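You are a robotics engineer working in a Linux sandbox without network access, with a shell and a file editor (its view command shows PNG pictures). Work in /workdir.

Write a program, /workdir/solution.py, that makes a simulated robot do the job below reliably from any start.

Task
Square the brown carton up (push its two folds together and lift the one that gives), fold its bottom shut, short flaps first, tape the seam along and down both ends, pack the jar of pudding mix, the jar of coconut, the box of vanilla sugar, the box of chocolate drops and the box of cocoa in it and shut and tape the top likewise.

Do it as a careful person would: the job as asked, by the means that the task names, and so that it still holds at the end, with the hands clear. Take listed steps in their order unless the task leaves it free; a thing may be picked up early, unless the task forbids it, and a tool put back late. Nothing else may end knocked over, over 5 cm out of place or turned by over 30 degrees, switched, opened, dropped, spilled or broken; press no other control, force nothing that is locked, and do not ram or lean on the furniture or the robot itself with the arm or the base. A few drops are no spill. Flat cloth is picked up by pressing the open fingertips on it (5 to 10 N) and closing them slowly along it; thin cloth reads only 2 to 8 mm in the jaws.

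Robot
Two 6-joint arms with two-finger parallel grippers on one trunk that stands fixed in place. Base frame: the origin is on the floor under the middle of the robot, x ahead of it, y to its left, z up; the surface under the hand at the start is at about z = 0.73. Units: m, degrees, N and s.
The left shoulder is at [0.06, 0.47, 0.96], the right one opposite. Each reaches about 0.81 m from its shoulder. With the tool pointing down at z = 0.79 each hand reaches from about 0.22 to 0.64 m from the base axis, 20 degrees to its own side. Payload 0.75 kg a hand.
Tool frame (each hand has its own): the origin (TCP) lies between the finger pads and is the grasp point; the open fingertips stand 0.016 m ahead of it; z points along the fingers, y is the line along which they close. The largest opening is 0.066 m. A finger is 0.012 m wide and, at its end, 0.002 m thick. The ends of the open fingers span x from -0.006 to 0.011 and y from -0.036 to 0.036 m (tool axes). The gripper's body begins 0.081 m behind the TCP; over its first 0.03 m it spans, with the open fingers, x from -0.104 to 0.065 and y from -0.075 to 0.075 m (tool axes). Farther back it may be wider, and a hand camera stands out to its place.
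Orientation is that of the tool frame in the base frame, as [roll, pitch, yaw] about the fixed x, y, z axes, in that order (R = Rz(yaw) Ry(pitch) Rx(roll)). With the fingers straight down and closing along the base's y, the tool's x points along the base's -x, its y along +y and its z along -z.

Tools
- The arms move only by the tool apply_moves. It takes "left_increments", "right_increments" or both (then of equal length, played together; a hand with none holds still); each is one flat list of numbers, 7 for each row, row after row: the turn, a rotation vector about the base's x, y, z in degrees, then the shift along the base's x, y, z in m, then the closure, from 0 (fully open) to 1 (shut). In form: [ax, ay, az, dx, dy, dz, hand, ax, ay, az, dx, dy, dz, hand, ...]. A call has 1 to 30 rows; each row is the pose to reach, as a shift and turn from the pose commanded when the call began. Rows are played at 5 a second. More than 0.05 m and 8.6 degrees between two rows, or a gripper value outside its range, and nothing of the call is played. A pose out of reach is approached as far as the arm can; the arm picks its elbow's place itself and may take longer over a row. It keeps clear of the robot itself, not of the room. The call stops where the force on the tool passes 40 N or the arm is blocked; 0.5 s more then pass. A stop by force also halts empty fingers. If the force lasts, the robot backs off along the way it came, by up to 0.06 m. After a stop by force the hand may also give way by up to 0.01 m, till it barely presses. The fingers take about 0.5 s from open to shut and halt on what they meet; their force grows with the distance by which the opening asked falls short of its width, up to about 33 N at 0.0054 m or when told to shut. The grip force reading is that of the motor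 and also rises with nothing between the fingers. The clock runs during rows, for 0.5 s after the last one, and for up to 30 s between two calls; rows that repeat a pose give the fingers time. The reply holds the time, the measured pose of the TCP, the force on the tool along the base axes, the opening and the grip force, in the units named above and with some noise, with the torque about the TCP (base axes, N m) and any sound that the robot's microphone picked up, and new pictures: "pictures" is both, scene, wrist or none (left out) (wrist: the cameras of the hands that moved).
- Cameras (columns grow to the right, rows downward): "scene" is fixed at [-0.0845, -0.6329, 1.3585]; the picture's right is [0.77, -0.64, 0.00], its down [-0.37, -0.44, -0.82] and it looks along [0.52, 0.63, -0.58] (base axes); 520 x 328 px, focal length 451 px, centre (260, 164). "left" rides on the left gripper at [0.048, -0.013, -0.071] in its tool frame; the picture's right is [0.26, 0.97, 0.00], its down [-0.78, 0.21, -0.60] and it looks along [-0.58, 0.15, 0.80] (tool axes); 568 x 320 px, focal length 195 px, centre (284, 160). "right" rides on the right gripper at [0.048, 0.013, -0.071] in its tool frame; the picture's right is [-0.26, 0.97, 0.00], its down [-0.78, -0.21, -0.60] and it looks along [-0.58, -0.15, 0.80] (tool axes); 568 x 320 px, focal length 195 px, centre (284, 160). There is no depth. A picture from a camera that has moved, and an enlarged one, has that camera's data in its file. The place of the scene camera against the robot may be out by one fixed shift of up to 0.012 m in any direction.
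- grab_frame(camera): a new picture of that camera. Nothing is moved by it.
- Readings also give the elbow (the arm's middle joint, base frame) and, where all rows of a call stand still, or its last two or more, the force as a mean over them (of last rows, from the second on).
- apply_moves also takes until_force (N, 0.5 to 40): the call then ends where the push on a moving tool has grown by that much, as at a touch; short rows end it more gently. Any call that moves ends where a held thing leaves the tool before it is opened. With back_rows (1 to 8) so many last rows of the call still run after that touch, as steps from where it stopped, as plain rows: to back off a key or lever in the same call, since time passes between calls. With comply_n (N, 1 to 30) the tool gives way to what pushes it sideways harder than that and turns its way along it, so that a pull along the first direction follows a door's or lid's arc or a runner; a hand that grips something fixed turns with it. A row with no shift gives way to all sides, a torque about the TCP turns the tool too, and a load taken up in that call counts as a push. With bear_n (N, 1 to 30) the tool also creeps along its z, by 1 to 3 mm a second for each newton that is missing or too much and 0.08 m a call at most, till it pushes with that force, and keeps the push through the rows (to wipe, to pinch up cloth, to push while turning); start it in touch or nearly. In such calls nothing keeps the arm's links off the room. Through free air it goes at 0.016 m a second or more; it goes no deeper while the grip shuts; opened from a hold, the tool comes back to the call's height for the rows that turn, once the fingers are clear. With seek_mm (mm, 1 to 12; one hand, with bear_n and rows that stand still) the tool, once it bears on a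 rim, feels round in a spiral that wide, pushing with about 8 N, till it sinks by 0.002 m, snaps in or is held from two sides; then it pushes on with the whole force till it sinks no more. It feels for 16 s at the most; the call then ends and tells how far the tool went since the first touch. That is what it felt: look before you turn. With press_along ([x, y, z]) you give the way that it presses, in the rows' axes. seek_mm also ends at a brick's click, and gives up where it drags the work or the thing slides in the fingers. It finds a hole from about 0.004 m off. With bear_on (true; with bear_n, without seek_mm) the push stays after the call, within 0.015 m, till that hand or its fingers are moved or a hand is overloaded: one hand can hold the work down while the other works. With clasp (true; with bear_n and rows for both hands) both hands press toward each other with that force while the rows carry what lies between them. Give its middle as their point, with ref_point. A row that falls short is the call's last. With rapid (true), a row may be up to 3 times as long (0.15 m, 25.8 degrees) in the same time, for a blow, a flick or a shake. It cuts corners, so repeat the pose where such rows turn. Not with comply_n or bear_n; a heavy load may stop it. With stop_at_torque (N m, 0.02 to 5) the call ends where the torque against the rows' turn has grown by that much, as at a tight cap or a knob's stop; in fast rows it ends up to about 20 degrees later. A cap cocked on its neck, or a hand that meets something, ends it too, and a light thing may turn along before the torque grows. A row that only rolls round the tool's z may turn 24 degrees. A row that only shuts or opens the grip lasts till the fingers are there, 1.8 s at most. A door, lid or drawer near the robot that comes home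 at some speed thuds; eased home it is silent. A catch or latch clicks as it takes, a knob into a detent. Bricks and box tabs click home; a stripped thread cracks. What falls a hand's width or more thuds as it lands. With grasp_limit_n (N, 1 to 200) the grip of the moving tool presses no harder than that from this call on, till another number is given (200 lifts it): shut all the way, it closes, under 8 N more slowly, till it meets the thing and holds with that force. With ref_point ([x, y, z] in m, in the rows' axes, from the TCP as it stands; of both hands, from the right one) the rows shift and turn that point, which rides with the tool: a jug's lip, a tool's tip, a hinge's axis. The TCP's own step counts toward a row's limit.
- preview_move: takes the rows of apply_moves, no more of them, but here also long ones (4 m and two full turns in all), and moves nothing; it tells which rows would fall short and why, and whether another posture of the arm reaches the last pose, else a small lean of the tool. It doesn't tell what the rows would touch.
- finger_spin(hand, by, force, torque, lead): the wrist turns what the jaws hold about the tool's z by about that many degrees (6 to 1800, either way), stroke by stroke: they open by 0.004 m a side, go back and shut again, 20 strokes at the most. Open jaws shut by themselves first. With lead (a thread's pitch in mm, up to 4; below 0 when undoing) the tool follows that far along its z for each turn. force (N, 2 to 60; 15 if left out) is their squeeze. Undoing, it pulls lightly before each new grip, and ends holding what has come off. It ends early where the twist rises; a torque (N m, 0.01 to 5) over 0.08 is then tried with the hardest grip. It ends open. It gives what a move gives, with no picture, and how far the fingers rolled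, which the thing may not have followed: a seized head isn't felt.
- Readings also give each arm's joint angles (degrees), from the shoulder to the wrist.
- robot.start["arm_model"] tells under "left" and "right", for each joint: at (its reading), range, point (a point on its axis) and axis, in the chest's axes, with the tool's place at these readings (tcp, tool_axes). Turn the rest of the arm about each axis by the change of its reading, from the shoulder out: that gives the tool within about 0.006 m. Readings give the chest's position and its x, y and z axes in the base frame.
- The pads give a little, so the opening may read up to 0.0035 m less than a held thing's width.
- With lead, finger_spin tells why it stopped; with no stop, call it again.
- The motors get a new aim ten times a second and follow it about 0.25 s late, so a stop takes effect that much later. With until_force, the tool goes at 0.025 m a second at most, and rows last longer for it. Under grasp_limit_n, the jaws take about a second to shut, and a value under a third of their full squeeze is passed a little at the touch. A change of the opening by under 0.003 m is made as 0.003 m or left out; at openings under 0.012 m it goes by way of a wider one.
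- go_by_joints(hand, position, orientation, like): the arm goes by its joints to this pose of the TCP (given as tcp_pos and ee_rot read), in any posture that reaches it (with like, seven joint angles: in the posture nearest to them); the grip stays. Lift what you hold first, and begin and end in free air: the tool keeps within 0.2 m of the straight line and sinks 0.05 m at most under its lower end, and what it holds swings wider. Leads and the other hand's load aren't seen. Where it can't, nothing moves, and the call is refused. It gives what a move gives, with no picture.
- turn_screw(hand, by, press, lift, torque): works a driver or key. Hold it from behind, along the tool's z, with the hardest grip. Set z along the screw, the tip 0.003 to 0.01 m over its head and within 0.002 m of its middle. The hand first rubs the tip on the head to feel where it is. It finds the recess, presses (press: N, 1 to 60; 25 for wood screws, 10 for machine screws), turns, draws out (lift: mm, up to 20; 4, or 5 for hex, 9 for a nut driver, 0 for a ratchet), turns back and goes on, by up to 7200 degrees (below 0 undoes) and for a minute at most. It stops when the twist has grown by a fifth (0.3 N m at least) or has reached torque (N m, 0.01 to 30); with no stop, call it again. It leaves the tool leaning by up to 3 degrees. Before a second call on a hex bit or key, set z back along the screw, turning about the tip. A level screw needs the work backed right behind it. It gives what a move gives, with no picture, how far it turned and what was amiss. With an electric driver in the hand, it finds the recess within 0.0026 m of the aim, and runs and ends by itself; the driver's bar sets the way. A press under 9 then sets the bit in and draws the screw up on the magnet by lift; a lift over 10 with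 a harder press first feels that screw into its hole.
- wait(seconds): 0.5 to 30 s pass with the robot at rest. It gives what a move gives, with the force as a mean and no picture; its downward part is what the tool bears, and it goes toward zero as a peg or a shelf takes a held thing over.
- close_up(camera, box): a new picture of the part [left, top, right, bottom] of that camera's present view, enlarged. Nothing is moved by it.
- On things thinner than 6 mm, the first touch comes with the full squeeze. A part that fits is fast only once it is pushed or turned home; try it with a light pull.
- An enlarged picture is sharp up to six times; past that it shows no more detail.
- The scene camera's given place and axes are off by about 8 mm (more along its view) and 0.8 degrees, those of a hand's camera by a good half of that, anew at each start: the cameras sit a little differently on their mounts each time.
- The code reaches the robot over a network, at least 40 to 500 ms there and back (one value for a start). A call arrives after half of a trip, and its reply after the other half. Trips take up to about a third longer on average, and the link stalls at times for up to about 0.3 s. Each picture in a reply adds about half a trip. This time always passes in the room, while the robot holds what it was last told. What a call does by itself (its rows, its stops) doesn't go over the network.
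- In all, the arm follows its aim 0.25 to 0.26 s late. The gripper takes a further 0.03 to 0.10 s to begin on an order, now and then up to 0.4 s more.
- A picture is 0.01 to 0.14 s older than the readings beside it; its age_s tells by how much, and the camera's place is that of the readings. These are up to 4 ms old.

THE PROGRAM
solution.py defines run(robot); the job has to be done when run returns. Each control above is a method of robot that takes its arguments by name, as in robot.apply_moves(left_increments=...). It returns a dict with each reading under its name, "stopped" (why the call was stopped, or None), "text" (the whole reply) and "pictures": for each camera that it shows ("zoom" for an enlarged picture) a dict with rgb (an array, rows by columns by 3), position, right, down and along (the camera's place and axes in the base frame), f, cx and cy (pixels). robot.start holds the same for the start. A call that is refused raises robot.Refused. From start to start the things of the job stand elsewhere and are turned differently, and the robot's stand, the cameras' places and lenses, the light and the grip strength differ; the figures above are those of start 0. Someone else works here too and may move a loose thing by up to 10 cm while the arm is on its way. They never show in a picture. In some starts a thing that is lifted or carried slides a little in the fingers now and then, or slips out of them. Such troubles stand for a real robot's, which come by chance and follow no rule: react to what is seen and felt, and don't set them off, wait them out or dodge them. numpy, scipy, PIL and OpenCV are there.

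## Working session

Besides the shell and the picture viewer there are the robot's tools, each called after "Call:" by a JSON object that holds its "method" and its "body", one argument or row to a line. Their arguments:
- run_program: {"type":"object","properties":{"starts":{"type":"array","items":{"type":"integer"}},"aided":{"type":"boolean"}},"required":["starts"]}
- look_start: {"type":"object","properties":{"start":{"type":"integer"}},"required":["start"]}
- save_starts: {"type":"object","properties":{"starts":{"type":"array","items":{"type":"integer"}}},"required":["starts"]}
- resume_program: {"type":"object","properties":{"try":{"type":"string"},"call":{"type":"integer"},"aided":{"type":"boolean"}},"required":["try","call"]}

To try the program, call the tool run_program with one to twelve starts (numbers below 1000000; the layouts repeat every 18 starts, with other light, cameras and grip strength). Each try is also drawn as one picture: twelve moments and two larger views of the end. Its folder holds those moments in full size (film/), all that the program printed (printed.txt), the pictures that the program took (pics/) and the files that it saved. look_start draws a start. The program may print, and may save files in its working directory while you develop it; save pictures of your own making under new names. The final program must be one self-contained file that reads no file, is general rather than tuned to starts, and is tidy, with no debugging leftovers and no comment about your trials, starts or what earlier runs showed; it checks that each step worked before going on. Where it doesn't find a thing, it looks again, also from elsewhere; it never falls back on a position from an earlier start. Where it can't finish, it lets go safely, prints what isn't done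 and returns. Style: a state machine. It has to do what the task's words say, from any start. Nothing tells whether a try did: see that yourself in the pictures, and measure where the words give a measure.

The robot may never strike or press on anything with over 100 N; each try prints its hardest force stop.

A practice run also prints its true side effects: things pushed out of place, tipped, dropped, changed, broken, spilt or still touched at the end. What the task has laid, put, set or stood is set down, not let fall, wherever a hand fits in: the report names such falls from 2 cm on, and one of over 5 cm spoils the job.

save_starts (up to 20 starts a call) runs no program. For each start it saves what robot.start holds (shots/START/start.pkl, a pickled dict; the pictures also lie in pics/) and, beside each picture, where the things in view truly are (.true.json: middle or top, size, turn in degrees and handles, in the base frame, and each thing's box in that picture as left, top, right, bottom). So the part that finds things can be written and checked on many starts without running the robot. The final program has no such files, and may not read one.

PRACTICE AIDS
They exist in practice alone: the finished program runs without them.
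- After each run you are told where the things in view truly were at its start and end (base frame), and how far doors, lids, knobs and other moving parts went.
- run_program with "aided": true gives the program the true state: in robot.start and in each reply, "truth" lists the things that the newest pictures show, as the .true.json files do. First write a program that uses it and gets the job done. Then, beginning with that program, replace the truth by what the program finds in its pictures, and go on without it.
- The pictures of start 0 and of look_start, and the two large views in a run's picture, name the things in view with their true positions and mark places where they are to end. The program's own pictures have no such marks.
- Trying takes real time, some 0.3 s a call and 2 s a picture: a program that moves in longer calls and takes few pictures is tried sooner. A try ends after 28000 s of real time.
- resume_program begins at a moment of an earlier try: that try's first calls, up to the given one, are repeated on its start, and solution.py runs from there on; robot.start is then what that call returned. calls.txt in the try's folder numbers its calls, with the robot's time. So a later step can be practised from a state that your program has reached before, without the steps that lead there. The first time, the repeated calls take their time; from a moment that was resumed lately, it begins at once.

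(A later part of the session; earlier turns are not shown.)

```bash
cd /workdir; ls; wc -l base.py kin.py rig.py col.py nav.py st.py vis.py fit.py t12.py t13.py t15.py t16.py
```

```text
__pycache__
base.py
calx.pkl
ck
col.py
fit.py
kin.py
last.sh
lay.py
log1.pkl
mont.py
nav.py
old064.py
out.sh
pics
pnp.pkl
rig.py
runs
shots
solution.py
st.py
start0
t1.py
t10.py
t11.py
t12.py
t13.py
t14.py
t15.py
t16.py
t2.py
t3.py
t4.py
t5.py
t6.py
t7.py
t8.py
t9.py
view
vis.py
zm.py
   80 base.py
   65 kin.py
  107 rig.py
   45 col.py
   48 nav.py
  193 st.py
   28 vis.py
   80 fit.py
   47 t12.py
   27 t13.py
   22 t15.py
   33 t16.py
  775 total
```

```bash
cd /workdir; cat base.py kin.py rig.py
```

```text
import numpy as np, json, pickle
from scipy.spatial.transform import Rotation as Rot
np.set_printoptions(precision=4,suppress=True,linewidth=200)
def rotv(v): return Rot.from_rotvec(np.radians(np.asarray(v,float))).as_matrix()
def rvec(R): return np.degrees(Rot.from_matrix(R).as_rotvec())
def rpy(a): return Rot.from_euler('xyz',a,degrees=True).as_matrix()
def Rz(a): return rotv([0,0,a])
def Ry(a): return rotv([0,a,0])
def Rx(a): return rotv([a,0,0])
DOWN=np.diag([-1.,1,-1])
def unit(v): v=np.asarray(v,float); return v/np.linalg.norm(v)
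def frame(z,y):
    z=unit(z); y=np.asarray(y,float); y=unit(y-z*(y@z)); return np.column_stack([np.cross(y,z),y,z])
class Bot:
    def __init__(s,robot):
        s.r=robot; s.last=robot.start; s.cmd={}; s.grip={'left':0.,'right':0.}; s.log=[]
        for h in ('left','right'): s.cmd[h]=s.pose(h)
    def pose(s,h): return np.array(s.last[h+'_tcp_pos'],float),rpy(s.last[h+'_ee_rot'])
    def take(s,r):
        s.last={**s.last,**r}; return r
    def path(s,h,wps,step=0.03,turn=6):
        p,R=s.cmd[h]; g=s.grip[h]; out=[]
        for w in wps:
            q=np.array(w[0],float) if w[0] is not None else p; Q=w[1] if w[1] is not None else R; g2=w[2] if len(w)>2 else g
            rv=rvec(Q@R.T); n=max(1,int(np.ceil(max(np.linalg.norm(q-p)/step,np.linalg.norm(rv)/turn))))
            for i in range(1,n+1): out.append((p+(q-p)*i/n,rotv(rv*i/n)@R,g2))
            p,R,g=q,Q,g2
        return out
    def play(s,rows,**kw):
        n=max(len(v) for v in rows.values())
        rows={h:v+[v[-1]]*(n-len(v)) for h,v in rows.items()}
        pics=kw.pop('pictures','none')
        for a in range(0,n,30):
            args={}
            for h,v in rows.items():
                p0,R0=s.cmd[h]
                args[h+'_increments']=[float(x) for p,R,g in v[a:a+30] for x in (*rvec(R@R0.T),*(p-p0),g)]
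            r=s.take(s.r.apply_moves(**args,pictures=pics if a+30>=n else 'none',**kw))
            for h,v in rows.items():
                p,R,g=v[a:a+30][-1]; s.cmd[h]=(p,R); s.grip[h]=g
            if r['stopped']:
                print('STOP',r['stopped'])
                for h in rows: s.cmd[h]=s.pose(h)
                break
        return r
    def move(s,h,wps,step=0.03,turn=6,**kw): return s.play({h:s.path(h,wps,step,turn)},**kw)
    def show(s,h,tag=''):
        p,R=s.pose(h); c,C=s.cmd[h]
        print(tag,h,'t',s.last['clock'],'p',p,'err',p-c,np.round(rvec(R@C.T),1),'F',s.last[h+'_wrist_force'],'op',s.last[h+'_opening'],'q',s.last[h+'_joint angles'])
def tr(r,pat='carton',short=True):
    out=[]
    for t in r.get('truth',[]):
        if pat in t['name'] and 'inside' not in t['name'] and 'leaflet' not in t['name']:
            n=''.join(w[0] if w not in('back','bottom') else w[:2] for w in t['name'].replace('brown carton','').split()) or 'C'
            out.append(f"{n}={t['now']:.1f}" if 'now' in t else f"{n}:{t['centre']} yaw {t.get('yaw')} tilt {t.get('tilt')}")
    return ' '.join(sorted(out))
def thing(r,name):
    for t in r.get('truth',[]):
        if t['name']==name: return t
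CAM={'left':np.array([0.048,-0.013,-0.071]),'right':np.array([0.048,0.013,-0.071])}
def zoom(robot,cam,pic,P,half):
    d=np.asarray(P)-pic['position']; z=d@pic['along']; u=pic['cx']+pic['f']*(d@pic['right'])/z; v=pic['cy']+pic['f']*(d@pic['down'])/z
    h=half*pic['f']/z; H,W=pic['rgb'].shape[:2]
    box=[int(max(0,u-h*1.6)),int(max(0,v-h)),int(min(W,u+h*1.6)),int(min(H,v+h))]
    try: return robot.close_up(camera=cam,box=box)
    except robot.Refused as e: print(e)
def aim(h,tgt,yaw,el,dist):
    a=Rz(yaw)@np.array([np.cos(np.radians(el)),0,-np.sin(np.radians(el))])
    R=Rz(yaw)@Ry(-(90-el)+15)@DOWN
    return tgt-a*dist-R@CAM[h],R
sn=lambda a:np.sin(np.radians(a)); cs=lambda a:np.cos(np.radians(a))
def angs(r):
    o={}
    for t in r.get('truth',[]):
        if 'now' in t and 'carton' in t['name']:
            w=t['name'].split()[2:]; o[w[0][0]+('w' if w[1]=='wall' else w[1][0].upper())]=t['now']
    if 'bw' in o: o['w']=round(180-o.pop('bw'),1)
    for k in ('lw','rw'):
        if k in o: o['w']=o.pop(k)
    return ' '.join(f'{k}={v}' for k,v in sorted(o.items()) if abs(v)>0.25 or k=='w')
from base import *
LU,OFF,LF,LT=0.305941,11.3099,0.3,0.1997
LIM=np.array([[-175,175],[-104,70],[2,178],[-175,175],[-105,126],[-175,175]],float)
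SG={'left':-1,'right':1}
SH={'left':np.array([0.06,0.47,0.96]),'right':np.array([0.06,-0.47,0.96])}
T0=np.array([[0,0,1],[0,1,0],[-1,0,0]],float)   # tool axes in the last link's axes
def fk(h,q,full=False):
    s=SG[h]; R=Rz(s*q[0]); e=SH[h]+R@Ry(q[1]+OFF)@[0,0,LU]
    R=R@Ry(q[1]+q[2]-90); w=e+R@[LF,0,0]
    R=R@Rx(s*q[3])@Ry(q[4])@Rx(s*q[5]); p=w+R@[LT,0,0]
    return (p,R@T0,e,w) if full else (p,R@T0)
def ik(h,p,R,near=None,flip=None):
    s=SG[h]; w=np.asarray(p)-R[:,2]*LT-SH[h]; r=np.hypot(w[0],w[1]); d=np.linalg.norm(w)
    if d>LU+LF-1e-4: return None
    hd=np.degrees(np.arctan2(w[1],w[0]))
    a=np.degrees(np.arccos((LU**2+d*d-LF**2)/(2*LU*d))); b=np.degrees(np.arccos((LU**2+LF**2-d*d)/(2*LU*LF)))
    q2=np.degrees(np.arctan2(r,w[2]))-a-OFF; q3=180-b+OFF
    M=(Rz(hd)@Ry(q2+q3-90)).T@R@T0.T
    q5=np.degrees(np.arccos(np.clip(M[0,0],-1,1))); q4=np.degrees(np.arctan2(M[1,0],-M[2,0])); q6=np.degrees(np.arctan2(M[0,1],M[0,2]))
    wrap=lambda a:(a+180)%360-180
    c=[np.array([s*hd,q2,q3,s*q4,q5,s*q6]),np.array([s*hd,q2,q3,wrap(s*q4+180),-q5,wrap(s*q6+180)])]
    if flip is not None: return c[flip]
    if near is None: return min(c,key=lambda q:abs(q[3]))
    for q in c: q[[3,5]]=near[[3,5]]+wrap(q[[3,5]]-near[[3,5]])
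    return min(c,key=lambda q:np.abs(q-near).sum())
def margin(q): return -99 if q is None else float(min((q-LIM[:,0]).min(),(LIM[:,1]-q).min()))
def q6(r,h): q=r[h+'_joint angles']; return np.array([q[0],q[1],*q[3:]])
class KBot(Bot):
    def play(s,rows,**kw):
        for h,v in rows.items():
            q=q6(s.last,h); worst=(99,None)
            for p,R,g in v:
                n=ik(h,p,R,q)
                if margin(n)<worst[0]: worst=(margin(n),n,p)
                if n is not None: q=n
            if worst[0]<2: print('MARGIN',h,worst)
        r=Bot.play(s,rows,**kw)
        for h in rows:
            e=np.linalg.norm(s.pose(h)[0]-s.cmd[h][0])
            if e>0.025: print('FAR',h,s.pose(h)[0]-s.cmd[h][0],r['text'][:300])
        return r
def tip(p,R,g=1): return (p-R@[0.002,0,0.016],R,g)
def jac(h,q):
    p,R=fk(h,q); J=np.zeros((6,6))
    for j in range(6):
        d=np.array(q,float); d[j]+=0.01; p2,R2=fk(h,d)
        J[:3,j]=(p2-p)/np.radians(0.01); J[3:,j]=rvec(R2@R.T)/0.01
    return J
def rot(axis,deg):
    c,s=np.cos(np.radians(deg)),np.sin(np.radians(deg)); i,j=(axis+1)%3,(axis+2)%3
    M=np.eye(3); M[i,i]=M[j,j]=c; M[j,i]=s; M[i,j]=-s; return M
def chain(h,q):
    s=SG[h]; R1=rot(2,s*q[0]); e=SH[h]+R1@rot(1,q[1]+OFF)[:,2]*LU
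    R3=R1@rot(1,q[1]+q[2]-90); w=e+R3[:,0]*LF; R4=R3@rot(0,s*q[3]); R6=R4@rot(1,q[4])@rot(0,s*q[5]); p=w+R6[:,0]*LT
    ax=np.array([[0,0,s],R1[:,1],R1[:,1],s*R3[:,0],R4[:,1],s*R6[:,0]]); arm=p-np.array([SH[h],SH[h],e,w,w,w])
    return p,R6@T0,np.vstack([np.cross(ax,arm).T*np.radians(1000),ax.T]),e,w
def follow(h,p,R,q0):
    """joints for the pose, near q0; the forearm roll is damped near the wrist singularity"""
    q=ik(h,p,R,q0)
    if q is None or (abs(q[3]-q0[3])<12 and abs(q[4])>3): return q
    q=q0.copy(); D=np.diag([0,0,0,0.12,0,0])
    for _ in range(6):
        p1,R1,J,_,_=chain(h,q)
        q=q+np.linalg.lstsq(np.vstack([J,D]),np.r_[(p-p1)*1000,rvec(R@R1.T),D@(q0-q)],rcond=None)[0]
    return q
from kin import *
L,R_='left','right'
PLAY=np.array([0.2,0.9,0.5,0.33,0.38,0.3]); SAG=np.array([0,1.2,0.2,0,0.1,0])
Z=np.array([0,0,1.]); SOFT=np.array([0.25,0.2,0.2,0.75,0.5,5.5])
class Arm:
    push=np.zeros(3); point=np.zeros(3)
    def __init__(s,h,r):
        s.h=h; s.grip=0.; s.bias=-SAG.copy(); s.sync(r)
    def sync(s,r):
        s.q=q6(r,s.h); s.sent=(np.array(r[s.h+'_tcp_pos']),rpy(r[s.h+'_ee_rot'])); s.way=np.zeros(6); s.p,s.R=s.sent
    def aim(s,q):
        s.way=np.clip(s.way+(q-s.q)/0.15,-1,1); s.q=q
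        _,R,J,_,_=chain(s.h,q); torque=s.push@J[:3]/np.radians(1000)+np.cross(R@s.point,s.push)@J[3:]
        return fk(s.h,q+s.way*PLAY+s.bias+SOFT*torque)
class Rig:
    def __init__(s,robot):
        s.r=robot; s.last=dict(robot.start); s.arm={h:Arm(h,robot.start) for h in SG}; s.pics={}; s.log=[]
    def take(s,r):
        s.last.update(r); s.pics.update(r.get('pictures') or {}); return r
    def pose(s,h): return np.array(s.last[h+'_tcp_pos'],float),rpy(s.last[h+'_ee_rot'])
    def force(s,h): return np.array(s.last[h+'_wrist_force'])
    def jump(s,h,p,R,flip=None,q=None):
        a=s.arm[h]
        if q is None: q=ik(h,p,R,a.q if flip is None else None,flip)
        if margin(q)<2: print('JUMP MARGIN',h,q)
        e=Rot.from_matrix(R).as_euler('xyz',degrees=True)
        r=s.take(s.r.go_by_joints(hand=h,position=[float(x) for x in p],orientation=[float(x) for x in e],like=[float(x) for x in (q[0],q[1],0,*q[2:])]))
        if r['stopped']: print('STOP',r['stopped']); a.sync(r); return r
        a.q=q6(r,h); a.way=np.zeros(6); a.sent=a.p,a.R=np.array(p,float),R
        return r
    def split(s,rows):
        out={h:[] for h in rows}; at={h:s.arm[h].sent for h in rows}
        for i in range(len(next(iter(rows.values())))):
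            d={h:(v[i][0]-at[h][0],rvec(v[i][1]@at[h][1].T)) for h,v in rows.items()}
            n=int(max(max(np.linalg.norm(dp)/0.048,np.linalg.norm(rv)/8.3) for dp,rv in d.values()))+1
            for h,(dp,rv) in d.items():
                out[h]+=[(at[h][0]+dp*k/n,rotv(rv*k/n)@at[h][1],rows[h][i][2]) for k in range(1,n+1)]; at[h]=rows[h][i][:2]
        return out
    def send(s,rows,pictures='none',**kw):
        rows=s.split(rows); n=len(next(iter(rows.values())))
        for k in range(0,n,30):
            args={}
            for h,v in rows.items():
                p0,R0=s.arm[h].sent
                args[h+'_increments']=[float(x) for p,R,g in v[k:k+30] for x in (*rvec(R@R0.T),*(p-p0),g)]
            r=s.take(s.r.apply_moves(**args,pictures=pictures if k+30>=n else 'none',**kw))
            for h,v in rows.items():
                s.arm[h].sent=v[k:k+30][-1][:2]
                if not r['stopped']: s.log.append((h,s.arm[h].sent,q6(r,h),r[h+'_wrist_force'],r[h+'_torque']))
            if 'as far as the arm can' in r['text']:
                print('SHORT',r['text'].split('as far as the arm can')[1][:160]); r['stopped']=r['stopped'] or 'short'
            if r['stopped']:
                print('STOP',r['stopped'][:150])
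                for h in rows: s.arm[h].sync(r)
                break
        return r
    def go(s,*keys,step=0.025,turn=5,fine=0,**kw):
        """keys: dicts hand -> (p,R[,grip])"""
        hands=[h for h in SG if any(h in k for k in keys)]; rows={h:[] for h in hands}; low=99
        for key in keys:
            ends={}; pushes={}; n=key.get('rows',1)
            for h in hands:
                a=s.arm[h]; w=key.get(h,(None,None))
                p=a.p if w[0] is None else np.array(w[0],float); R=a.R if w[1] is None else w[1]
                if len(w)>2: a.grip=w[2]
                rv=rvec(R@a.R.T); ends[h]=(a.p,a.R,p-a.p,rv); a.p,a.R=p,R; pushes[h]=(a.push,np.array(w[3] if len(w)>3 else np.zeros(3),float))
                n=max(n,int(np.ceil(max(np.linalg.norm(ends[h][2])/key.get('step',step),np.linalg.norm(rv)/turn))))
            for i in range(1,n+1):
                for h in hands:
                    a=s.arm[h]; p0,R0,dp,rv=ends[h]; p,R=p0+dp*i/n,rotv(rv*i/n)@R0
                    q=follow(h,p,R,a.q); f0,f1=pushes[h]; a.push=f0+(f1-f0)*i/n
                    if margin(q)<min(low,2): low=margin(q); bad=(h,q,p)
                    rows[h].append((*(a.aim(q) if q is not None else (p,R)),a.grip))
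        if low<2: print('MARGIN',bad)
        r=s.send(rows,**({**kw,'pictures':'none'} if fine else kw))
        for i in range(fine):
            if r['stopped']: break
            r=s.trim(hands,pictures=kw.get('pictures','none') if i==fine-1 else 'none')
        for h in hands:
            if np.linalg.norm(s.pose(h)[0]-s.arm[h].p)>0.025: print('FAR',h,s.pose(h)[0]-s.arm[h].p)
        return r
    def swing(s,goals,speed=1.0,**kw):
        """goals: hand -> list of joint vectors"""
        rows={}
        for h,qs in goals.items():
            a=s.arm[h]; rows[h]=[]
            for q in qs:
                q0=a.q; T=[fk(h,q0+(q-q0)*t) for t in np.linspace(0,1,11)]
                d=max(max(np.linalg.norm(x[0]-y[0])/0.03,np.linalg.norm(rvec(x[1]@y[1].T))/6) for x,y in zip(T,T[1:]))*10
                n=int(np.ceil(max(d,np.abs(q-q0).max()/10,1)/speed))
                rows[h]+=[(*a.aim(q0+(q-q0)*i/n),a.grip) for i in range(1,n+1)]
            a.p,a.R=fk(h,a.q)
        n=max(len(v) for v in rows.values())
        r=s.send({h:v+v[-1:]*(n-len(v)) for h,v in rows.items()},**kw)
        for h in goals:
            if np.abs(q6(r,h)-s.arm[h].q).max()>6: print('SWING OFF',h,q6(r,h),s.arm[h].q)
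        return r
    def trim(s,hands,**kw):
        rows={}
        for h in hands:
            a=s.arm[h]; e=np.clip(a.q-q6(s.last,h),-2,2)
            a.bias=a.bias+e*0.6; a.way=np.clip(a.way+np.where(np.abs(e)>0.15,np.sign(e),0),-1,1)
            rows[h]=[(*a.aim(a.q),a.grip)]
        return s.send(rows,**kw)
    def err(s,h):
        p,R=s.pose(h); return np.r_[(p-s.arm[h].p)*1000,rvec(R@s.arm[h].R.T)].round(1)
    def look(s,cam): return s.take(s.r.grab_frame(camera=cam))
```

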